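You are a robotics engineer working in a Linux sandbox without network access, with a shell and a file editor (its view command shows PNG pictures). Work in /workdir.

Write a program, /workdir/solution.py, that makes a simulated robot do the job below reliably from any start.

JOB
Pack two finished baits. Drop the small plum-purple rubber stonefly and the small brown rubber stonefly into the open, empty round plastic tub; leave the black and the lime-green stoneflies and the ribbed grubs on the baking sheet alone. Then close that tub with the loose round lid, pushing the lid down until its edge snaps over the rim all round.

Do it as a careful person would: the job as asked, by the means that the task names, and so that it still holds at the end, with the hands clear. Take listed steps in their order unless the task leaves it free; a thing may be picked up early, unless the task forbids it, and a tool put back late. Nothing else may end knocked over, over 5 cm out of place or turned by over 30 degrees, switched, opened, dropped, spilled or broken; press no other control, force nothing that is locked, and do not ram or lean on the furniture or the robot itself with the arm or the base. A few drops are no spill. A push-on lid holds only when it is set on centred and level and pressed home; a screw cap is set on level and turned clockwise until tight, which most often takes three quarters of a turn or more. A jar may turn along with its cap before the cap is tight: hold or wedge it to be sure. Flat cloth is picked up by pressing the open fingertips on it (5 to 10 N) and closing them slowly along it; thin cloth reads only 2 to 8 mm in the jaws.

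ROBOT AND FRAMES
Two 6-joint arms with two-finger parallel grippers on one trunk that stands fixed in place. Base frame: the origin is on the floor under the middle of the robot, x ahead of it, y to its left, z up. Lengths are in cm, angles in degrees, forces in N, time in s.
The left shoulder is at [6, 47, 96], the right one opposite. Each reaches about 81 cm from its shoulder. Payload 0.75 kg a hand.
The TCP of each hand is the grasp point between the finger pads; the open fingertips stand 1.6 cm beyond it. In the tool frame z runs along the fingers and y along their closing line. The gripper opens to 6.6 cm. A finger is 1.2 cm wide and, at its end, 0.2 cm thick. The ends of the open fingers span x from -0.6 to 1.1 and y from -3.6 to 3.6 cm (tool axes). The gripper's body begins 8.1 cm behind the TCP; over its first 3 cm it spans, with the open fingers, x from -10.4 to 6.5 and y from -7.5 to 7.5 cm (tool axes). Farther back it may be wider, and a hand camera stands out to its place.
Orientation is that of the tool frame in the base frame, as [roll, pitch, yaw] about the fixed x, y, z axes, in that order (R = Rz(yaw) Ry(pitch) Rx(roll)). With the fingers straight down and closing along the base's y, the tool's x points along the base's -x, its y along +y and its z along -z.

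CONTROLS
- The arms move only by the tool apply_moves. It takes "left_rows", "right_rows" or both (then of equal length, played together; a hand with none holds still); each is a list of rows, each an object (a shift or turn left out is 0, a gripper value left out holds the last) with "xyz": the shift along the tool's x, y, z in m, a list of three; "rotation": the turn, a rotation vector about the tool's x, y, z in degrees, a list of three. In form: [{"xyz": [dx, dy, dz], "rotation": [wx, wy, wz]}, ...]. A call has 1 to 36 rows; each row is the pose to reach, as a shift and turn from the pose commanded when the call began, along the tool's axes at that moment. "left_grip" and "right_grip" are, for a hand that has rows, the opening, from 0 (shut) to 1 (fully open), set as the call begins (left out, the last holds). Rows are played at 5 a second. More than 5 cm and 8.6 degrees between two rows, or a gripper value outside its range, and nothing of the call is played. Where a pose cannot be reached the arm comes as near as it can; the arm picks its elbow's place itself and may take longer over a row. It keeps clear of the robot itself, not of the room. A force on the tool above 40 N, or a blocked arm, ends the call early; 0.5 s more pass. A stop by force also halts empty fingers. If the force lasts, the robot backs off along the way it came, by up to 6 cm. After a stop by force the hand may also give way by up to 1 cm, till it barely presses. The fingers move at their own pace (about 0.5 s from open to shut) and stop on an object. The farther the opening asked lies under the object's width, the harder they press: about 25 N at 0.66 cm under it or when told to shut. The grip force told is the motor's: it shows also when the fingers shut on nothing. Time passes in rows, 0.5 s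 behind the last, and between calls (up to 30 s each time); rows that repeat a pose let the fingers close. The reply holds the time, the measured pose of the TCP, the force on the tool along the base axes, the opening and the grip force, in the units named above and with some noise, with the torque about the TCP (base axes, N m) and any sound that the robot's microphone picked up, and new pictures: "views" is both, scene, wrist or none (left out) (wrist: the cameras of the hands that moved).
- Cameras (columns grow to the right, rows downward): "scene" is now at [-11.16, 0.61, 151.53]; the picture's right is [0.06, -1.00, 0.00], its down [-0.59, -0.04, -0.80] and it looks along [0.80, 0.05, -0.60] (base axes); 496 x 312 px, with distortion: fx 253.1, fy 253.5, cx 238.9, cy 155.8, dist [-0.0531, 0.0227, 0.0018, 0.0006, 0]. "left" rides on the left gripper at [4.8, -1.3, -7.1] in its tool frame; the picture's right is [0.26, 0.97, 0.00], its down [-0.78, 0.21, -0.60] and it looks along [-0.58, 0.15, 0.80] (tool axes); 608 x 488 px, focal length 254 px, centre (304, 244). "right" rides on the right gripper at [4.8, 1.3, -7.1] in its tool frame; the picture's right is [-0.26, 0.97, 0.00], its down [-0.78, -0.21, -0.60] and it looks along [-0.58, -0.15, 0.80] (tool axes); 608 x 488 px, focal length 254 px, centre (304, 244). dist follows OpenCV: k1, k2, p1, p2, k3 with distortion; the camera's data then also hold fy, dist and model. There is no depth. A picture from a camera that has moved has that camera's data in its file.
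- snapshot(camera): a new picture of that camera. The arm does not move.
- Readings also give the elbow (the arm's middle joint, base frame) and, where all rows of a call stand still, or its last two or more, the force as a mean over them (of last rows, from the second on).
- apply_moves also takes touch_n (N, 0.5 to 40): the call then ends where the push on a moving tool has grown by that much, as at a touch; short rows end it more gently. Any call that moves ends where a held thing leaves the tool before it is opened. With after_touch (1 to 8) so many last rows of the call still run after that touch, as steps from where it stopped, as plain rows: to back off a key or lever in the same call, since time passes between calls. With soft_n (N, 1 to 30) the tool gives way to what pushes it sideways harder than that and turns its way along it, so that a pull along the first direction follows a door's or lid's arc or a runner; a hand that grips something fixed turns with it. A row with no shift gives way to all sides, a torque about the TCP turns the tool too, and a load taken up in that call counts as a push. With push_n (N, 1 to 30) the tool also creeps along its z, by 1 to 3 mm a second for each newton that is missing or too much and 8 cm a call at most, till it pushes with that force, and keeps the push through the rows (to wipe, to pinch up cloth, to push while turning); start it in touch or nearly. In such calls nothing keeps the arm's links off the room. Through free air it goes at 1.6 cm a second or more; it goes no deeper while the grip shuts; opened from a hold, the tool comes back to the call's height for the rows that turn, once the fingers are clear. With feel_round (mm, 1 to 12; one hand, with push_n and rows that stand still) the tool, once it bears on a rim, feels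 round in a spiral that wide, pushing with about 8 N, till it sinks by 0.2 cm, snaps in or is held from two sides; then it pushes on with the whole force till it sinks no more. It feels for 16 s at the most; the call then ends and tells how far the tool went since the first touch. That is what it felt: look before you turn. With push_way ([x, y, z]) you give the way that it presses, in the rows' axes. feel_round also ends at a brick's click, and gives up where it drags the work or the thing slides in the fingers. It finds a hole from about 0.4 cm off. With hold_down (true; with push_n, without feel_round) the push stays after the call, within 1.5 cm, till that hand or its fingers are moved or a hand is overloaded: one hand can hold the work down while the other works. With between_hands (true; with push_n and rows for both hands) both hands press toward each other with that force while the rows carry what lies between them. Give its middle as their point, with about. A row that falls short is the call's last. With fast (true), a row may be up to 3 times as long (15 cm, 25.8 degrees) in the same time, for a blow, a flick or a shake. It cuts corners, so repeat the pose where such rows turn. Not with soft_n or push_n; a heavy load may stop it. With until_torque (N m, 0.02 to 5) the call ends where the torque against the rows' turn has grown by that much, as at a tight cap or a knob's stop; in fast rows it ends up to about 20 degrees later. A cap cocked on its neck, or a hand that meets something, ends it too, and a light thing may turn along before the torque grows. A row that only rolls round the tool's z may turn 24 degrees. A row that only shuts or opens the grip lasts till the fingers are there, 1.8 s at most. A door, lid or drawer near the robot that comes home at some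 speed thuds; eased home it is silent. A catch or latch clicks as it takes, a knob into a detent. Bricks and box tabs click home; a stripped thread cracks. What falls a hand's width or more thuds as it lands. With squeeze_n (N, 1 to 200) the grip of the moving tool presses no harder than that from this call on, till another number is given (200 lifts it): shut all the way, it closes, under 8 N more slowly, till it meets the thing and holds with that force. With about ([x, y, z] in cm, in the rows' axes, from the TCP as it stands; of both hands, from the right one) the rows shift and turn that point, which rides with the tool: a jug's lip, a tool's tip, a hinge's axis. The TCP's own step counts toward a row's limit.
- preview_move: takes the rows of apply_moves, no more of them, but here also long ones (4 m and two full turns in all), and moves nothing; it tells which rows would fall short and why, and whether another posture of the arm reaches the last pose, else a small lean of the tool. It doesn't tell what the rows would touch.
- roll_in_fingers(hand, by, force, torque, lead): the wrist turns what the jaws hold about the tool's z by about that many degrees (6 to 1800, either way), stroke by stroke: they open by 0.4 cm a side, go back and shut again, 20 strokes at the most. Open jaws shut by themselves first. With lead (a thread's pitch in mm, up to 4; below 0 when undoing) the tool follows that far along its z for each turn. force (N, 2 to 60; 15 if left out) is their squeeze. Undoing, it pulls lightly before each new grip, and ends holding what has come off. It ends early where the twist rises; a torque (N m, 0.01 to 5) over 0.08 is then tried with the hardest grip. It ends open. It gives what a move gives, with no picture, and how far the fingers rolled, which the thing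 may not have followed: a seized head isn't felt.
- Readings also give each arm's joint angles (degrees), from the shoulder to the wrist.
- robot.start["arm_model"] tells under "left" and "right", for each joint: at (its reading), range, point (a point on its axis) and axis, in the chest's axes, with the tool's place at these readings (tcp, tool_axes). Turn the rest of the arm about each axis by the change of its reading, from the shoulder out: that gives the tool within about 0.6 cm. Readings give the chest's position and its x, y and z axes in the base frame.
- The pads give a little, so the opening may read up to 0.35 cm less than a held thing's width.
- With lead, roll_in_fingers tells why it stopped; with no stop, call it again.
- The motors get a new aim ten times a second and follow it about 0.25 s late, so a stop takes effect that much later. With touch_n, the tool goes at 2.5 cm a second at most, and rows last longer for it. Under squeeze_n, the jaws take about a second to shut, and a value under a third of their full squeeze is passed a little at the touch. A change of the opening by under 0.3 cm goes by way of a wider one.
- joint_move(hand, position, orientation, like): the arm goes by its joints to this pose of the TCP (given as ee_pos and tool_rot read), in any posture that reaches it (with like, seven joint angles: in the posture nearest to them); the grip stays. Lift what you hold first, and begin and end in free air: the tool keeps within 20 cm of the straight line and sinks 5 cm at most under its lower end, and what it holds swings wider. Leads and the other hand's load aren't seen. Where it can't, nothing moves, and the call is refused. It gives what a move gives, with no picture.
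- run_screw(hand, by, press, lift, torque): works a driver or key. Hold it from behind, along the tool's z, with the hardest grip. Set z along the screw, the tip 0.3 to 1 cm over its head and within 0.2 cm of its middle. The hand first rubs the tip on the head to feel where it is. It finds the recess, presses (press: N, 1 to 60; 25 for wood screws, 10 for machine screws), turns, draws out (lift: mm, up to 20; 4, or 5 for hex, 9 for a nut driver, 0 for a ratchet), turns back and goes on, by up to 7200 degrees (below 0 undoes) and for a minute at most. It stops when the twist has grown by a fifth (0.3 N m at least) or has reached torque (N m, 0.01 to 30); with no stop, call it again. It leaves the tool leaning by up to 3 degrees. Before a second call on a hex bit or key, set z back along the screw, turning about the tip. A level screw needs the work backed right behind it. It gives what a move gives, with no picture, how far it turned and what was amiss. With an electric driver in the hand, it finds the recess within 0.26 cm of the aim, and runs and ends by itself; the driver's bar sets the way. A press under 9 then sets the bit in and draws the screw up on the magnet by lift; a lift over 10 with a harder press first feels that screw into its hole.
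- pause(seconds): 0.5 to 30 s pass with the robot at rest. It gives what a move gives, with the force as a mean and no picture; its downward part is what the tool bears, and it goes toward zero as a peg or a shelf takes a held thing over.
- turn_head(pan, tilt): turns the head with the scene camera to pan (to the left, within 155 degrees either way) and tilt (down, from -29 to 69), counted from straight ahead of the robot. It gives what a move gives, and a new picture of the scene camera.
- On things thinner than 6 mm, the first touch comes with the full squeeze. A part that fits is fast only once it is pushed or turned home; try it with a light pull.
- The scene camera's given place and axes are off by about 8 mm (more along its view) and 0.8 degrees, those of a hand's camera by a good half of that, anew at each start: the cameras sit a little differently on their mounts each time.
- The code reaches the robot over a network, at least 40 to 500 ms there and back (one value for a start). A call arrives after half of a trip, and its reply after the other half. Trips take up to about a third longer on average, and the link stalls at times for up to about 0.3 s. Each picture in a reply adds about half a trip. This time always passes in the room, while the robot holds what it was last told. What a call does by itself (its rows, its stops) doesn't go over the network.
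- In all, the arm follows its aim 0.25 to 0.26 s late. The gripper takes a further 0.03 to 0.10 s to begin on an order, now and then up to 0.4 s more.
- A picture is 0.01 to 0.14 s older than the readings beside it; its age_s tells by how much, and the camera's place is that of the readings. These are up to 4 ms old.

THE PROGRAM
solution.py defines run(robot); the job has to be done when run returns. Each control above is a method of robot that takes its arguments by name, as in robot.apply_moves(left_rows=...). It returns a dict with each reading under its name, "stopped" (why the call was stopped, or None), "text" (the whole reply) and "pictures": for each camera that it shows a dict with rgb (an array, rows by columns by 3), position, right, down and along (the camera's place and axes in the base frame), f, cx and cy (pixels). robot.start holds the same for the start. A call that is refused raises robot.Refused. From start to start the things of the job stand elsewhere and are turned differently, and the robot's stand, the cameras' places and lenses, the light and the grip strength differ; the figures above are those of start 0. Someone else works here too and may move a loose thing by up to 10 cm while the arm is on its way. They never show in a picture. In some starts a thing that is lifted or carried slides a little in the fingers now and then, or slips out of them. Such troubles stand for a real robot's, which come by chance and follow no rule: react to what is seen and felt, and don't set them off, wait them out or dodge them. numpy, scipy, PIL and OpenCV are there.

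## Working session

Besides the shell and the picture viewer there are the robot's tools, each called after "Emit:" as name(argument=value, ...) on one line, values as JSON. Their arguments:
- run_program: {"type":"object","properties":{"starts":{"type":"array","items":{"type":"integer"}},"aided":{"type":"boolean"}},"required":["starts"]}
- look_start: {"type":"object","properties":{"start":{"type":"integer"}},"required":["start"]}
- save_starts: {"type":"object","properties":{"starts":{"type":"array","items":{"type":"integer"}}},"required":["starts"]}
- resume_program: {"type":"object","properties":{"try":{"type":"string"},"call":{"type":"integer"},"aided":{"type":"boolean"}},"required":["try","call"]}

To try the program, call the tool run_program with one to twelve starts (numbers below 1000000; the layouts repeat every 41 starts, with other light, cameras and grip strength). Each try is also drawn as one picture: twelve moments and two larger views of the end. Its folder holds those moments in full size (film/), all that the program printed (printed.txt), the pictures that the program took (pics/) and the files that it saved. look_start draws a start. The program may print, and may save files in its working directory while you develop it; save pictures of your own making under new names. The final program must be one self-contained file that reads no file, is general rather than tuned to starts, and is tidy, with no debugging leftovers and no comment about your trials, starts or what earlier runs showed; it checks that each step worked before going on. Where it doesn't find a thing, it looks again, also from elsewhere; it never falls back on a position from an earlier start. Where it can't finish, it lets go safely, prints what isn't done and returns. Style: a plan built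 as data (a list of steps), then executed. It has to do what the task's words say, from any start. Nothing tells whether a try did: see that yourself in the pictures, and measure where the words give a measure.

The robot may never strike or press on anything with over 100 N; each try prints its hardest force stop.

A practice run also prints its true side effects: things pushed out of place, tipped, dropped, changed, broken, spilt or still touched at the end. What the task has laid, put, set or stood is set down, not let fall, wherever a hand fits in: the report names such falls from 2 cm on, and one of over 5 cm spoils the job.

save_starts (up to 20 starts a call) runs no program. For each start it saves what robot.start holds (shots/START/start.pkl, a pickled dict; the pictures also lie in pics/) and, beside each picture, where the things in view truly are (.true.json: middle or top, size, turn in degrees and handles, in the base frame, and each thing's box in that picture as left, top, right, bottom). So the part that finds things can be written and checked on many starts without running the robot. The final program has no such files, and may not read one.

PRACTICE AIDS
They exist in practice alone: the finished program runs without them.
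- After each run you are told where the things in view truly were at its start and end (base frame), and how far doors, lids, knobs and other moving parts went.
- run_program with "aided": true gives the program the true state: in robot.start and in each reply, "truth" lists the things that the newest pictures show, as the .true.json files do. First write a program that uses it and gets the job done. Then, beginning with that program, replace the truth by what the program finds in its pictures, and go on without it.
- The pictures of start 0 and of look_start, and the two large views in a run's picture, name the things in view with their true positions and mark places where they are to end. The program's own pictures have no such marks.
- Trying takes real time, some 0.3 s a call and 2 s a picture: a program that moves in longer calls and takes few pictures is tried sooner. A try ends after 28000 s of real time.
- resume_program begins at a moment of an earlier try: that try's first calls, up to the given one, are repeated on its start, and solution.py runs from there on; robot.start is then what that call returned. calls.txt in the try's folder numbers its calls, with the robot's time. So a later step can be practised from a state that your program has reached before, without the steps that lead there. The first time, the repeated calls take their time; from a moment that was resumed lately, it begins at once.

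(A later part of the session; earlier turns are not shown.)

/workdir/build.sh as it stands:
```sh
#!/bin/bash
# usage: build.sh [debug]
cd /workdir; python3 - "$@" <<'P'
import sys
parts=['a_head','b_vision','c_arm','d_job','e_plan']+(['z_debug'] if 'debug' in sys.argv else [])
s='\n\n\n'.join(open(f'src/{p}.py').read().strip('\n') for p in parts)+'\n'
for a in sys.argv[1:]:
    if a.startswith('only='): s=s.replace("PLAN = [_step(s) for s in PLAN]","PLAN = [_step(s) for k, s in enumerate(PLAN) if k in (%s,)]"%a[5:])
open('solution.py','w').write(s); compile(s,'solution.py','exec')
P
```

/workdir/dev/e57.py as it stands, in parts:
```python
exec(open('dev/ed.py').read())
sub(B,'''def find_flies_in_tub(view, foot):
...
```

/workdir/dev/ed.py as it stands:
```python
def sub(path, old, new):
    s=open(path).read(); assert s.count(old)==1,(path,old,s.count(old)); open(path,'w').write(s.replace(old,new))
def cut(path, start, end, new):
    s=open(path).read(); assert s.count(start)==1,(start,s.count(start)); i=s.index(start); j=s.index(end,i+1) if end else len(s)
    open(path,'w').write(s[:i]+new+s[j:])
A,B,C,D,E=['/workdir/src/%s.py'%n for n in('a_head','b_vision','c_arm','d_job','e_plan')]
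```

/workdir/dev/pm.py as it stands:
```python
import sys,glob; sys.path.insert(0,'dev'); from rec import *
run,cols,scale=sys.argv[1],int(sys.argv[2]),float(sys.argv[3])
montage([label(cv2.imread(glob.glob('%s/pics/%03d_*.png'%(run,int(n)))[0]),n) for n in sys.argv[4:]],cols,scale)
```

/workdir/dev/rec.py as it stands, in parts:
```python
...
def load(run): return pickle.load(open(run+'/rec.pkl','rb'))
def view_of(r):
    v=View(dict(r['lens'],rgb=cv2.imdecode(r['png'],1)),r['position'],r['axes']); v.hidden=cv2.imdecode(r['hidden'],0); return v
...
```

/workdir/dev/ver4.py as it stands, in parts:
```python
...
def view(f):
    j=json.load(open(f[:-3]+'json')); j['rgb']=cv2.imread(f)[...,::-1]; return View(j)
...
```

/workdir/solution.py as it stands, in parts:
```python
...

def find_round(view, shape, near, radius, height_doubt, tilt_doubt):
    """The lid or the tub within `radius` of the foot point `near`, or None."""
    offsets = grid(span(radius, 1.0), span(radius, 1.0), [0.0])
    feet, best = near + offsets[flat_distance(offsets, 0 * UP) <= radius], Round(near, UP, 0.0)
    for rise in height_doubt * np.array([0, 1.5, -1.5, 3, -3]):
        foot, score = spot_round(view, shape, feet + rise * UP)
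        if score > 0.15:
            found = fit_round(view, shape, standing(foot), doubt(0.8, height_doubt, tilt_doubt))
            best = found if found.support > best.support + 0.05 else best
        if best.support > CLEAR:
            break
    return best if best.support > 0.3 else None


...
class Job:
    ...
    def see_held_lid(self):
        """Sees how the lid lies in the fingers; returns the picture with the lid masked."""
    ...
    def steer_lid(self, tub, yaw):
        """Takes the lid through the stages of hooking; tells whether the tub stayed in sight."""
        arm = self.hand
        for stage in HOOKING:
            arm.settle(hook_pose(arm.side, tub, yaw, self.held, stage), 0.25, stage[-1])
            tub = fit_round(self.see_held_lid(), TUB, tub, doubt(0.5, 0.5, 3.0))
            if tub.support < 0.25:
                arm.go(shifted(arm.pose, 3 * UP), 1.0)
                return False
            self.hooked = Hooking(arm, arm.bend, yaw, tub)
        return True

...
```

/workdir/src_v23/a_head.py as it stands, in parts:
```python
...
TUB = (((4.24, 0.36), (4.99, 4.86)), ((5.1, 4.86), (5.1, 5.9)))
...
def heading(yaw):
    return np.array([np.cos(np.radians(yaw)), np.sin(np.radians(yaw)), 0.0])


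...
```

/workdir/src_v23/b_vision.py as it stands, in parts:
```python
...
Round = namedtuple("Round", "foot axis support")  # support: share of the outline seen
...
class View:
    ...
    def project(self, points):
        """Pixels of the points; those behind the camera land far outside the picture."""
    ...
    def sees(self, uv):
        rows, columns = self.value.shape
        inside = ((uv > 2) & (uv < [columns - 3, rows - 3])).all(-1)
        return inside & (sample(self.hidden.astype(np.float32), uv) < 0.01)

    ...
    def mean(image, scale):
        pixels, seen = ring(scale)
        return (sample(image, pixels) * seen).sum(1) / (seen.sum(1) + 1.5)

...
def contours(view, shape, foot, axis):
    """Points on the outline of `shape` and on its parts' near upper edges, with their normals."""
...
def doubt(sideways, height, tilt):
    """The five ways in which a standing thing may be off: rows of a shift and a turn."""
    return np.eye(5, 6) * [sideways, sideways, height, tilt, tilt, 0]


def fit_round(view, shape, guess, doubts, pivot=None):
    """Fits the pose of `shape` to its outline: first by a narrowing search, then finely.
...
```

```bash
cd /workdir && sed -n 296,400p runs/094_start1056/log.txt | cut -c1-230; echo; grep -n -B22 -A22 "held thing left" runs/079_start264/log.txt | cut -c1-230 | head -70; cat runs/082_start40/printed.txt | cut -c1-200
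```

```text
== pick up the plum stonefly
== drop the plum stonefly
== pick up the brown stonefly
#129 t237 l r11  tip [ 59.    14.63 101.  ] op 6.59 F0 [-15.0, 8.8, -1.2] q [-31.  21.  81.   0.  27.  -1.]
     err [ 0.05 -0.22 -0.08] [-0.1  0.   0.1]
#130 snapshot left pl[47.8, -0.9, 94.7] y-53 tub[47.5, 1.0, 97.0] t0 br[63.6, 10.1, 94.3] y39 lid[57.0, -20.0, 94.6] t0
    find_flies ['brown [63.5 11.4] y60 s0.90'] 0.7s
#131 t241 l r10  tip [ 60.88  18.74 101.78] op 6.59 F0 [-22.6, 6.2, -6.2] q [-16.  34.  57. -39.  65.  63.]
     err [-0.01  0.05  0.  ] [-0.2 -0.1  0.1]
#132 snapshot left pl[47.8, -0.9, 94.7] y-53 tub[47.5, 1.0, 97.0] t0 br[63.6, 10.1, 94.3] y39 lid[57.0, -20.0, 94.6] t0
    find_flies [] 0.1s
#133 t243 l r4  tip [ 61.62  16.98 100.1 ] op 6.59 F0 [-22.1, 7.3, -3.3] q [-17.  37.  54. -39.  63.  63.]
     err [ 0.12 -0.09  0.08] [ 0.1 -0.3 -0.2]
#134 snapshot left pl[47.8, -0.9, 94.7] y-53 tub[47.5, 1.0, 97.0] t0 br[63.6, 10.1, 94.3] y39 lid[57.0, -20.0, 94.6] t0
    find_flies [] 0.1s
!! TROUBLE the brown stonefly is no longer where it was
#135 t244 l r4  tip [ 61.14  19.42 100.9 ] op 6.59 F0 [23.6, -7.9, 2.3] q [-15.  35.  56. -39.  66.  64.]
#136 t245 l jm  tip [ 61.05  19.45 100.53] op 6.59 F0 [4.6, -0.3, 5.8] q [-15.  35.  57. -39.  66.  64.]
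#137 t247 l r5  tip [ 57.2   20.64 108.91] op 6.59 F0 [-0.3, -0.3, -8.2] q [-15.  28.  53. -36.  77.  55.]
#138 t251 l r19  tip [ 29.78  47.02 115.94] op 6.59 F0 [11.4, -0.2, 9.0] q [ -0. -18.  86.   0. 112.  -1.]
     err [-0.22  0.02 -0.06] [0.3 0.5 0.7]

86-     err [-0.03 -0.    0.17] [-0.2 -0.2 -0.2]
87-#38 snapshot left pl[38.2, -3.7, 94.7] y-53 tub[38.0, -2.4, 97.0] t0 br[52.7, 14.8, 94.3] y41 lid[47.0, -20.0, 94.6] t0
88-    mount_offset (array([0.08, 0.06, 0.28]), np.float32(0.63974303)) 0.1s
89-    find_flies ['brown [52.3 14.8] y40 s0.74'] 0.1s
90-#39 t84 l r2 {'left_grip': 0.4545454545454546} tip [ 47.55  12.78 103.7 ] op 2.99  q [-50.  28.  56.  28.  85. -70.]
91-#40 t86 l r7  tip [52.48 14.85 97.02] op 2.99  q [-44.  33.  61.  28.  74. -69.]
92-     err [-0.18 -0.03 -0.17] [ 0.1  0.3 -0.2]
93-#41 snapshot left pl[38.2, -3.7, 94.7] y-53 tub[38.0, -2.4, 97.0] t0 br[52.7, 14.8, 94.3] y41 lid[47.0, -20.0, 94.6] t0
94-    find_flies ['brown [52.1 14.9] y50 s0.72'] 0.1s
95-#42 t88 l r4  tip [52.46 15.08 95.07] op 2.99  q [-44.  33.  64.  28.  71. -71.]
96-     err [ 0.01  0.1  -0.31] [-0.1  0.2  0.3]
97-#43 t90 l r4  tip [52.45 14.93 95.47] op 2.99  q [-44.  33.  64.  29.  71. -71.]
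98-     err [ 0.   -0.04  0.08] [-0.1 -0.2 -0. ]
99-#44 t94 l r13 {'push_n': 6} tip [52.5  14.83 94.11] op 3.03 [8.8, -10.5, 11.6] q [-44.  32.  69.  30.  66. -74.]
100-#45 t95 l r2  tip [52.49 14.83 94.12] op 3.03  q [-44.  32.  69.  30.  66. -74.]
101-#46 t98 l r2 {'left_grip': 0.0} tip [52.45 14.97 94.12] op 0.64  q [-44.  32.  69.  30.  66. -74.]
102-#47 t99 l r3  tip [52.31 14.99 94.95] op 0.64  q [-44.  32.  67.  29.  68. -73.]
103-#48 t100 l r2  tip [52.42 14.88 96.04] op 0.64  q [-44.  32.  65.  29.  70. -71.]
104-#49 t102 l jm  tip [52.4  14.9  95.78] op 0.64  q [-44.  32.  65.  29.  71. -71.]
105-#50 t104 l r7  tip [ 47.61  12.77 103.61] op 0.64  q [-50.  29.  56.  28.  85. -70.]
106-     err [ 0.03 -0.01  0.09] [ 0.1  0.  -0. ]
107-== drop the brown stonefly
108:#51 t106 l r16  tip [ 45.49  10.67 104.77] op 0.04  q [-52.  24.  60.  25.  80. -60.] heard: thud stopped in row 5 (left hand): the held thing left the tool; the commanded pose is now the measured one
109:!! TROUBLE the left arm was stopped: stopped in row 5 (left hand): the held thing left the tool; the commanded pose is now the measured one
110-== find the things
111-#52 t110 l r20  tip [ 29.86  47.13 116.18] op 0.04  q [  1. -19.  86.  -1. 111.   0.]
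112-     err [-0.14  0.13  0.18] [-0.6 -1.1  0.6]
113-#53 turn_head None pl[38.2, -3.7, 94.7] y-53 tub[38.0, -2.4, 97.0] t0 br[55.2, -5.3, 94.3] y-38 lid[47.0, -20.0, 94.6] t0
114-    fit_round [39.54 -2.24 94.  ] axis [0. 0.] sup 0.88 0.2s
115-    find_round ok 0.5s
116-    fit_round [ 48.92 -19.71  94.  ] axis [-0.2  0.1] sup 0.85 0.2s
117-    find_round ok 0.4s
118-    find_front_edge [ 32.73 -19.99  94.  ] 1.0 0.9s
119-    find_flies ['brown [57.  -5.3] y140 s0.47'] 0.6s
120-== look into the tub
121-#54 t120 r r21  tip [ 38.13  -4.29 107.29] op 6.6  q [53. 23. 54.  0. 83. -0.]
122-     err [ 0.04 -0.11 -0.11] [-0.   0.5 -0.1]
123-#55 snapshot right pl[38.2, -3.7, 94.7] y-53 tub[38.0, -2.4, 97.0] t0 br[55.2, -5.3, 94.3] y-38 lid[47.0, -20.0, 94.6] t0
124-    mount_offset (array([ 0.24, -0.5 , -0.4 ]), np.float32(0.59457904)) 0.1s
125-    fit_round [36.71 -2.05 94.23] axis [ 4.3 -3.5] sup 0.64 0.3s
126-    fit_round [36.72 -2.04 94.23] axis [ 4.3 -3.5] sup 0.64 0.3s
127-    fit_round [36.73 -2.03 94.2 ] axis [ 3.9 -3.9] sup 0.58 0.3s
128-    fit_round [36.74 -1.98 94.2 ] axis [ 3.7 -5.1] sup 0.56 0.3s
129-    fit_round [36.8  -1.93 94.23] axis [ 3.3 -4.6] sup 0.40 0.3s
130-    find_round ok 1.4s
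131-    find_flies_in_tub {'plum': '[ 0.3 -1.6  0.7]'} 0.0s
pick up the brown stonefly: the brown stonefly is no longer where it was
drop the brown stonefly: the left arm was stopped: stopped in row 4 (left hand): the held thing left the tool; the commanded pose is now the measured one
pick up the brown stonefly: the brown stonefly is no longer where it was
pick up the brown stonefly: the brown stonefly is not to be seen
pick up the brown stonefly: the brown stonefly is not to be seen
pick up the brown stonefly: the brown stonefly is not to be seen
pick up the brown stonefly: the brown stonefly is not to be seen
pick up the brown stonefly: the brown stonefly is not to be seen
not done: pick up the brown stonefly, drop the brown stonefly, slide the lid near the edge, slide the lid over the edge, pinch the lid, hook the lid on the tub, let the lid down, look at the lid, leve
```

View /workdir/runs/082_start40/film.png

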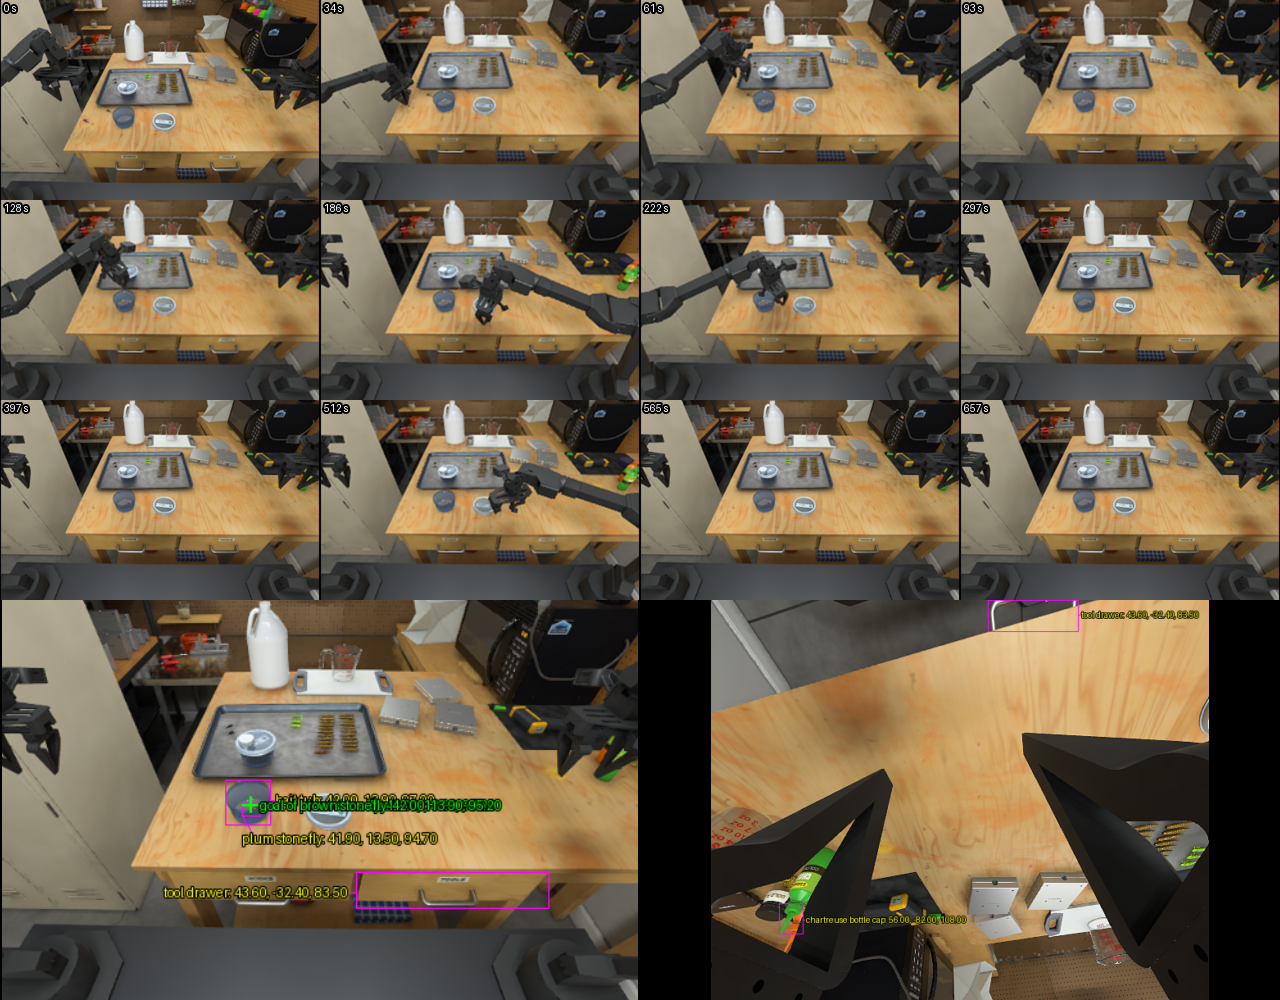

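```bash
cd /workdir && cat > dev/t_hooksup.py <<'E'
import sys,glob; sys.path.insert(0,'dev'); from rec import *
from multiprocessing import Pool
def work(run):
    out=[]
    try: R=load(run)
    except Exception: return out
    k=0
    for r in R:
        if r['step']=='hook the lid on the tub' and r['f']=='fit_round' and r['args'][0]==TUB and abs(r['args'][2][0,0]-0.5)<1e-6:
            v=view_of(r); f=Round(*r['out']); pts=next(contours(v,TUB,f.foot,f.axis))
            out.append((run,r['n'],r['side'],k,f.support,v.sees(v.project(pts)).mean())); k+=1
    return out
if __name__=='__main__':
    runs=[os.path.dirname(p) for p in sorted(glob.glob('runs/0[789]*/rec.pkl'))]
    with Pool(4) as p: O=sum(p.map(work,runs),[])
    pickle.dump(O,open('dev/hooksup.pkl','wb'))
    for side in('left','right'):
        for k in range(4):
            a=np.array([o[4:] for o in O if o[2]==side and o[3]==k])
            if len(a): print(side,k,len(a),'support',np.percentile(a[:,0],[0,2,10,50]),'visible',np.percentile(a[:,1],[0,2,10,50]),'ratio',np.percentile(a[:,0]/a[:,1],[0,2,10,50]))
    for o in sorted(O,key=lambda o:o[4])[:15]: print(o)
E
nproc; time python3 dev/t_hooksup.py; ls -d runs/*start1140; cat runs/*start1140/printed.txt | cut -c1-160
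```

```text
2
left 0 104 support [0.23 0.26 0.35 0.49] visible [0.29 0.33 0.44 0.64] ratio [0.67 0.69 0.71 0.77]
left 1 104 support [0.25 0.36 0.41 0.49] visible [0.32 0.48 0.56 0.66] ratio [0.64 0.66 0.69 0.76]
left 2 104 support [0.3  0.34 0.37 0.42] visible [0.43 0.46 0.51 0.54] ratio [0.66 0.67 0.71 0.77]
left 3 104 support [0.31 0.37 0.39 0.42] visible [0.45 0.49 0.5  0.54] ratio [0.46 0.71 0.73 0.77]
right 0 28 support [0.27 0.32 0.43 0.52] visible [0.29 0.41 0.59 0.69] ratio [0.6  0.65 0.71 0.76]
right 1 28 support [0.33 0.36 0.43 0.52] visible [0.39 0.46 0.59 0.69] ratio [0.63 0.68 0.73 0.76]
right 2 28 support [0.31 0.33 0.38 0.41] visible [0.43 0.47 0.5  0.55] ratio [0.7  0.7  0.71 0.76]
right 3 28 support [0.36 0.36 0.38 0.41] visible [0.49 0.5  0.51 0.54] ratio [0.65 0.66 0.71 0.74]
('runs/079_start419', 108, 'left', 0, np.float64(0.2297872340425532), np.float64(0.30638297872340425))
('runs/094_start1065', 118, 'left', 0, np.float64(0.2330508474576271), np.float64(0.2923728813559322))
('runs/079_start419', 113, 'left', 1, np.float64(0.251063829787234), np.float64(0.3191489361702128))
('runs/081_start460', 109, 'left', 0, np.float64(0.2616033755274262), np.float64(0.34177215189873417))
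('runs/094_start1059', 117, 'right', 0, np.float64(0.26521739130434785), np.float64(0.28695652173913044))
('runs/075_start254', 103, 'left', 0, np.float64(0.26582278481012656), np.float64(0.3333333333333333))
('runs/070_start134', 107, 'left', 2, np.float64(0.30364372469635625), np.float64(0.4331983805668016))
('runs/088_start1041', 127, 'left', 3, np.float64(0.305019305019305), np.float64(0.6640926640926641))
('runs/070_start134', 103, 'left', 0, np.float64(0.3125), np.float64(0.4375))
('runs/094_start1059', 121, 'right', 2, np.float64(0.3140495867768595), np.float64(0.43209876543209874))
('runs/094_start1065', 123, 'left', 1, np.float64(0.31666666666666665), np.float64(0.44166666666666665))
('runs/088_start1038', 120, 'left', 0, np.float64(0.31759656652360513), np.float64(0.36752136752136755))
('runs/077_start259', 119, 'left', 0, np.float64(0.3177966101694915), np.float64(0.3983050847457627))
('runs/079_start419', 117, 'left', 3, np.float64(0.31983805668016196), np.float64(0.4493927125506073))
('runs/088_start1044', 124, 'left', 2, np.float64(0.32653061224489793), np.float64(0.4897959183673469))
runs/100_start1140
pick up the brown stonefly: the left arm was stopped: stopped in row 1 (left hand): the held thing left the tool; the commanded pose is now the measured one
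hook the lid on the tub: the tub does not stay in its place
look at the lid: the lid has not been put on the tub
hook the lid on the tub: the tub does not stay in its place
look at the lid: the lid has not been put on the tub
done
real	0m11.990s
user	0m18.447s
sys	0m3.926s
```

```bash
cd /workdir && cat > dev/t_hooksup2.py <<'E'
import sys,glob; sys.path.insert(0,'dev'); from rec import *
from multiprocessing import Pool
def work(run):
    out=[]; rng=np.random.default_rng(len(run)+sum(map(ord,run)))
    try: R=load(run)
    except Exception: return out
    k=0
    for r in R:
        if r['step']=='hook the lid on the tub' and r['f']=='fit_round' and r['args'][0]==TUB and abs(r['args'][2][0,0]-0.5)<1e-6:
            v=view_of(r); t=Round(*r['out'])
            d=rng.uniform(3,10); g=t._replace(foot=t.foot+d*heading(rng.uniform(0,360)))
            try:
                f=fit_round(v,TUB,g,doubt(0.5,0.5,3.0)); pts=next(contours(v,TUB,f.foot,f.axis))
                out.append((k,d,np.linalg.norm(f.foot-t.foot),f.support,v.sees(v.project(pts)).mean()))
            except Exception as e: pass
            k+=1
    return out
if __name__=='__main__':
    runs=[os.path.dirname(p) for p in sorted(glob.glob('runs/0[789]*/rec.pkl'))]
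    with Pool(2) as p: O=np.array(sum(p.map(work,runs),[]))
    W=O[O[:,2]>1]; G=np.array([o[4:] for o in pickle.load(open('dev/hooksup.pkl','rb'))])
    print(len(O),len(W),len(G))
    print('old: accepts wrong',(W[:,3]>=0.25).mean(),'rejects good',(G[:,0]<0.25).mean())
    for lo in(0.08,0.1,0.12,0.15):
        for r in(0.4,0.45,0.5,0.55):
            print(lo,r,'accepts wrong %.3f'%(W[:,3]>=np.clip(r*W[:,4],lo,0.25)).mean(),'%.3f'%(W[:,3]>=np.maximum(r*W[:,4],lo)).mean(),'rejects good %.3f'%(G[:,0]<np.clip(r*G[:,1],lo,0.25)).mean(),'%.3f'%(G[:,0]<np.maximum(r*G[:,1],lo)).mean())
E
time python3 dev/t_hooksup2.py; python3 dev/pm.py runs/100_start1140 3 0.7 $(ls runs/100_start1140/pics | grep 'left.png' | cut -c1-3 | awk '$1>=138 && $1<=175' | head -9)
```

```text
530 530 530
old: accepts wrong 0.0018867924528301887 rejects good 0.0037735849056603774
0.08 0.4 accepts wrong 0.006 0.004 rejects good 0.000 0.000
0.08 0.45 accepts wrong 0.004 0.002 rejects good 0.000 0.000
0.08 0.5 accepts wrong 0.004 0.002 rejects good 0.000 0.002
0.08 0.55 accepts wrong 0.004 0.002 rejects good 0.000 0.002
0.1 0.4 accepts wrong 0.004 0.002 rejects good 0.000 0.000
0.1 0.45 accepts wrong 0.004 0.002 rejects good 0.000 0.000
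0.1 0.5 accepts wrong 0.004 0.002 rejects good 0.000 0.002
0.1 0.55 accepts wrong 0.004 0.002 rejects good 0.000 0.002
0.12 0.4 accepts wrong 0.004 0.002 rejects good 0.000 0.000
0.12 0.45 accepts wrong 0.004 0.002 rejects good 0.000 0.000
0.12 0.5 accepts wrong 0.004 0.002 rejects good 0.000 0.002
0.12 0.55 accepts wrong 0.004 0.002 rejects good 0.000 0.002
0.15 0.4 accepts wrong 0.004 0.002 rejects good 0.000 0.000
0.15 0.45 accepts wrong 0.004 0.002 rejects good 0.000 0.000
0.15 0.5 accepts wrong 0.004 0.002 rejects good 0.000 0.002
0.15 0.55 accepts wrong 0.004 0.002 rejects good 0.000 0.002
real	2m1.534s
user	3m57.221s
sys	0m3.116s
```

View /workdir/dev/a.png

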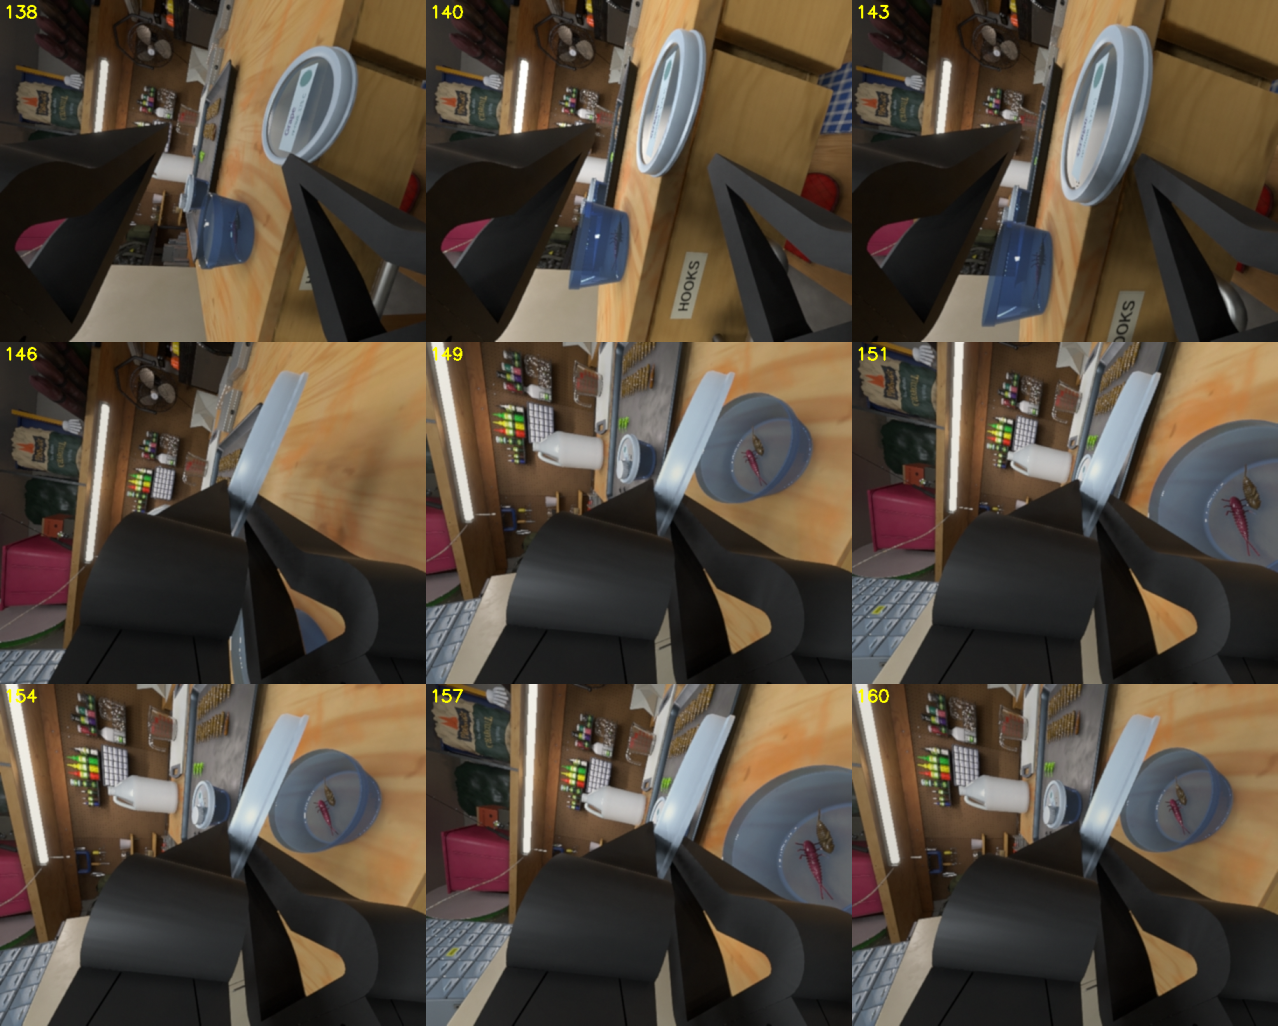

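```bash
cd /workdir && grep -n -B12 -A12 "held thing left" runs/095_start1056/log.txt | cut -c1-220 | head -40; grep -n "find_flies_in_tub\|^==\|TROUBLE" runs/095_start1056/log.txt | sed -n 18,70p | cut -c1-160; diff <(sed -n '/^def find_flies_in_tub/,/^# ---/p' runs/095_start1056/solution.py) <(sed -n '/^def find_flies_in_tub/,/^# ---/p' solution.py)
```

```text
128-    find_flies ['brown [56.9 19.8] y10 s0.81'] 0.1s
129-#59 t98 l r4  tip [57.35 19.77 95.42] op 2.98 F0 [20.7, -16.6, 2.5] q [-34.  34.  61.  19.  67. -49.]
130-     err [ 0.19 -0.04  0.09] [ 0.1 -0.3 -0. ]
131-#60 t102 l r13 {'push_n': 6} tip [57.32 19.81 93.83] op 2.95 F0 [11.0, -8.8, 11.5] q [-34.  32.  67.  20.  62. -51.]
132-#61 t103 l r2  tip [57.32 19.81 93.83] op 2.96 F0 [8.9, -8.0, 10.8] q [-34.  32.  67.  20.  62. -51.]
133-#62 t105 l r2 {'left_grip': 0.0} tip [57.29 19.54 93.79] op 0.48 F5 [-6.2, 3.2, 0.5] q [-34.  32.  67.  20.  61. -51.]
134-#63 t106 l r3  tip [57.18 19.96 94.61] op 0.48 F6 [-9.1, 5.9, -6.0] q [-34.  32.  65.  19.  64. -50.]
135-#64 t108 l r2  tip [57.19 19.97 95.56] op 0.48 F5 [-7.4, 5.0, -7.3] q [-34.  32.  64.  19.  66. -49.]
136-#65 t108 l jm  tip [57.15 19.94 95.22] op 0.48 F6 [0.6, -1.1, 3.7] q [-34.  33.  64.  19.  66. -49.]
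137-#66 t110 l r7  tip [ 52.67  18.68 104.06] op 0.47 F5 [0.5, 0.3, -8.3] q [-38.  26.  58.  19.  79. -49.]
138-     err [-0.12  0.08  0.09] [-0.3 -0.1 -0. ]
139-== drop the brown stonefly
140:#67 t112 l r13  tip [ 52.1   18.09 104.67] op 0.15 F0 [-16.8, 13.6, -9.2] q [-39.  24.  60.  18.  78. -47.] heard: thud stopped in row 4 (left hand): the held thing left the tool; the commanded pose is now the measur
141:!! TROUBLE the left arm was stopped: stopped in row 4 (left hand): the held thing left the tool; the commanded pose is now the measured one
142-== find the things
143-#68 t116 l r19  tip [ 29.84  46.96 116.45] op 0.0 F26 [0.8, -0.6, -9.9] q [  0. -18.  85.  -1. 112.   0.] heard: thud
144-     err [-0.16 -0.04  0.45] [-0.6 -1.   0.2]
145-#69 turn_head None tub[47.5, 1.1, 97.0] t0 br[71.8, 19.9, 0.3] y-158 lid[57.0, -20.0, 94.6] t0
146-    fit_round [48.92  1.11 94.  ] axis [-0.1  0. ] sup 0.87 0.1s
147-    find_round ok 0.4s
148-    fit_round [ 59.22 -20.41  94.  ] axis [-0.1  0. ] sup 0.95 0.1s
149-    find_round ok 0.2s
150-    find_front_edge [ 42.22 -20.41  94.  ] 0.0 0.7s
151-    find_flies ['brown [ 32.5 -21.2] y140 s0.73', 'brown [ 33.3 -34.8] y150 s0.75', 'plum [33.3 -8.9] y0 s0.51', 'brown [ 34.7 -22.2] y160 s0.64', 'brown [ 38.9 -24.4] y160 s0.78'] 0.5s
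152-== look into the tub
153-#70 t124 l r22  tip [ 45.41   4.93 106.45] op 0.0 F25 [-10.2, 11.5, -5.8] q [-47.  15.  75.   0.  48.  -0.]
152:== look into the tub
163:    find_flies_in_tub {'plum': '[ 0.6 -2.5  0.7]'} 0.0s
164:== pick up the plum stonefly
165:== drop the plum stonefly
166:== pick up the brown stonefly
235:!! TROUBLE the brown stonefly is not to be seen
236:== find the things
246:== look into the tub
256:    find_flies_in_tub {'plum': '[ 0.6 -2.6  0.7]'} 0.0s
257:== pick up the plum stonefly
258:== drop the plum stonefly
259:== pick up the brown stonefly
294:!! TROUBLE the brown stonefly is no longer where it was
298:== find the things
308:== look into the tub
314:    find_flies_in_tub {'brown': '[ 0.6 -2.9  0.7]'} 0.0s
315:== pick up the plum stonefly
316:== drop the plum stonefly
317:== pick up the brown stonefly
318:== drop the brown stonefly
319:== slide the lid near the edge
335:== slide the lid over the edge
365:== pinch the lid
386:== hook the lid on the tub
413:== let the lid down
427:== look at the lid
440:== level the lid
441:== keep the tub in its place
442:== press the lid home
2c2,5
<     """The stoneflies' offsets from the tub's `foot` by kind, by how they differ from its floor."""
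---
>     """The stoneflies' offsets from the tub's `foot` by kind, by how they differ from its floor.
> 
>     Behind the blue wall plum may look brown, so brown counts only in the opening.
>     """
11c14,15
<     patches["brown"] = (green - blue > 0.13) & (green < 0.1)
---
>     patches["brown"] = ((green - blue > 0.13) & (green < 0.1)
>                         & through_opening(view.position, places[floor], foot))
```

```bash
cd /workdir && sed -n 50,85p runs/082_start40/calls.txt | tr '\n' ';'; ls runs/082_start40/pics | grep png | head -32 | tr '\n' ' '
```

```text
50 92.8 s apply_moves;51 92.9 s snapshot;52 97.2 s apply_moves;53 97.3 s snapshot;54 98.7 s apply_moves;55 100.7 s apply_moves;56 100.8 s snapshot;57 102.3 s apply_moves;58 105.5 s apply_moves;59 106.7 s apply_moves;60 109.0 s apply_moves;61 110.2 s apply_moves;62 111.2 s apply_moves;63 112.0 s joint_move;64 114.0 s apply_moves;65 115.4 s apply_moves;66 118.6 s apply_moves;67 119.6 s turn_head;68 125.7 s apply_moves;69 127.9 s apply_moves;70 128.0 s snapshot;71 130.7 s apply_moves;72 130.8 s snapshot;73 134.3 s apply_moves;74 134.4 s snapshot;75 137.2 s apply_moves;76 137.3 s snapshot;77 142.7 s apply_moves;78 147.1 s apply_moves;79 147.2 s snapshot;80 152.3 s apply_moves;81 155.5 s apply_moves;82 155.5 s snapshot;83 159.0 s apply_moves;84 159.1 s snapshot;85 164.0 s apply_moves;000_left.png 000_right.png 000_scene.png 006_scene.png 009_left.png 011_left.png 014_left.png 017_left.png 030_left.png 040_left.png 042_left.png 045_left.png 049_left.png 051_left.png 058_scene.png 062_left.png 065_left.png 067_left.png 071_left.png 085_scene.png 089_left.png 091_left.png 093_left.png 096_left.png 100_right.png 104_left.png 106_left.png 110_right.png 114_left.png 118_right.png 122_left.png 124_left.png 
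```

```bash
cd /workdir && python3 - <<'P'
exec(open('dev/ed.py').read())
sub(B,'''def find_round(view, shape, near''','''def stays_put(view, shape, thing):
    """Whether the fitted `thing` is there, judged by as much of its outline as can be seen."""
    points, _ = contours(view, shape, thing.foot, thing.axis)
    return thing.support > max(0.1, 0.45 * view.sees(view.project(points)).mean())


def find_round(view, shape, near''')
sub(D,'''            tub = fit_round(self.see_held_lid(), TUB, tub, doubt(0.5, 0.5, 3.0))
            if tub.support < 0.25:
''','''            view = self.see_held_lid()
            tub = fit_round(view, TUB, tub, doubt(0.5, 0.5, 3.0))
            if not stays_put(view, TUB, tub):
''')
P
./build.sh && python3 dev/lint.py && diff dev/final_v23.py solution.py; cp solution.py dev/final_v24.py; rm -rf src_v24; cp -r src src_v24; md5sum solution.py; df -h . | tail -1
```

```text
1574 lines
381a382,387
> def stays_put(view, shape, thing):
>     """Whether the fitted `thing` is there, judged by as much of its outline as can be seen."""
>     points, _ = contours(view, shape, thing.foot, thing.axis)
>     return thing.support > max(0.1, 0.45 * view.sees(view.project(points)).mean())
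> 
> 
1388,1389c1394,1396
<             tub = fit_round(self.see_held_lid(), TUB, tub, doubt(0.5, 0.5, 3.0))
<             if tub.support < 0.25:
---
>             view = self.see_held_lid()
>             tub = fit_round(view, TUB, tub, doubt(0.5, 0.5, 3.0))
>             if not stays_put(view, TUB, tub):
dc944e2731ccd5659f72312d6a319764  solution.py
/dev/vda        252G  8.4G   73G  11% /
```

Emit:
run_program(starts=[1140,1065,419])

```text
start 1140: the program ran to its end; ended at 237 s after 130 calls; force stops 0; side effects: none; picture: runs/103_start1140/film.png
truly, at the start (base frame, cm): plum stonefly middle [34.4, 27.0, 94.3], turned -75.0 degrees; bait tub middle [35.0, 11.7, 97.0], turned -158.0 degrees; brown stonefly middle [40.5, 22.3, 94.3], turned 179.0 degrees; tool drawer middle [43.6, -32.4, 83.5], slid to 0.0 (shut 0.0, open 30.0); jug cap middle [61.9, 17.0, 101.2], turned -90.0 degrees; tub lid middle [62.9, 14.7, 99.9], turned -90.0 degrees; hook drawer middle [43.6, 10.4, 83.5], slid to 0.0 (shut 0.0, open 30.0); plastisol puck middle [62.9, 14.7, 96.7], turned -90.0 degrees; bait tub middle [62.9, 14.7, 97.4], turned -90.0 degrees; tub lid middle [42.0, -5.0, 94.6], turned -90.0 degrees; chartreuse bottle cap middle [56.0, -82.0, 108.0], turned -90.0 degrees
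truly, at the end (base frame, cm): bait tub middle [34.0, 12.3, 97.0], turned -159.0 degrees; tub lid middle [34.0, 12.3, 99.6], turned -78.0 degrees; tool drawer middle [43.6, -32.4, 83.5], slid to 0.0 (shut 0.0, open 30.0); chartreuse bottle cap middle [56.0, -82.0, 108.0], turned -90.0 degrees
truly, parts that move: tool drawer slides from 0 (shut) to 300 (open) mm: 0 at the start, 0 to 0 on the way, 0 at the end; hook drawer slides from 0 (shut) to 300 (open) mm: 0 at the start, 0 to 0 on the way, 0 at the end
done

start 1065: the program ran to its end; ended at 330 s after 154 calls; force stops 0; side effects: none; picture: runs/103_start1065/film.png
truly, at the start (base frame, cm): plum stonefly middle [42.3, 33.0, 94.3], turned 56.0 degrees; bait tub middle [42.0, 13.9, 97.0], turned -1.0 degrees; brown stonefly middle [49.4, 23.4, 94.3], turned 62.0 degrees; tool drawer middle [43.6, -32.4, 83.5], slid to 0.0 (shut 0.0, open 30.0); jug cap middle [61.9, 17.0, 101.2], turned -90.0 degrees; tub lid middle [62.9, 14.7, 99.9], turned -90.0 degrees; hook drawer middle [43.6, 10.4, 83.5], slid to 0.0 (shut 0.0, open 30.0); plastisol puck middle [62.9, 14.7, 96.7], turned -90.0 degrees; bait tub middle [62.9, 14.7, 97.4], turned -90.0 degrees; tub lid middle [42.0, -5.0, 94.6], turned -90.0 degrees; chartreuse bottle cap middle [56.0, -82.0, 108.0], turned -90.0 degrees
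truly, at the end (base frame, cm): bait tub middle [40.9, 14.2, 97.0], turned -3.0 degrees; tub lid middle [40.9, 14.2, 99.6], turned -83.0 degrees; tool drawer middle [43.6, -32.4, 83.5], slid to 0.0 (shut 0.0, open 30.0); chartreuse bottle cap middle [56.0, -82.0, 108.0], turned -90.0 degrees
truly, parts that move: tool drawer slides from 0 (shut) to 300 (open) mm: 0 at the start, 0 to 0 on the way, 0 at the end; hook drawer slides from 0 (shut) to 300 (open) mm: 0 at the start, 0 to 0 on the way, 0 at the end
drop the plum stonefly: the left arm was stopped: stopped in row 6 (left hand): the held thing left the tool; the commanded pose is now the measured one
done

start 419: the program ran to its end; ended at 246 s after 134 calls; force stops 0; side effects: none; picture: runs/103_start419/film.png
truly, at the start (base frame, cm): plum stonefly middle [52.5, 13.5, 94.3], turned -157.0 degrees; bait tub middle [41.6, 12.4, 97.0], turned 7.0 degrees; brown stonefly middle [32.0, 19.1, 94.3], turned 58.0 degrees; tool drawer middle [48.6, -37.4, 83.5], slid to 0.0 (shut 0.0, open 30.0); jug cap middle [66.9, 12.0, 101.2], turned -90.0 degrees; hook drawer middle [48.6, 5.4, 83.5], slid to 0.0 (shut 0.0, open 30.0); tub lid middle [47.0, -10.0, 94.6], turned -90.0 degrees
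truly, at the end (base frame, cm): bait tub middle [40.0, 13.0, 97.0], turned 10.0 degrees; tub lid middle [40.0, 13.0, 99.6], turned -79.0 degrees; tool drawer middle [48.6, -37.4, 83.5], slid to 0.0 (shut 0.0, open 30.0)
truly, parts that move: tool drawer slides from 0 (shut) to 300 (open) mm: 0 at the start, 0 to 0 on the way, 0 at the end; hook drawer slides from 0 (shut) to 300 (open) mm: 0 at the start, 0 to 0 on the way, 0 at the end
done
```

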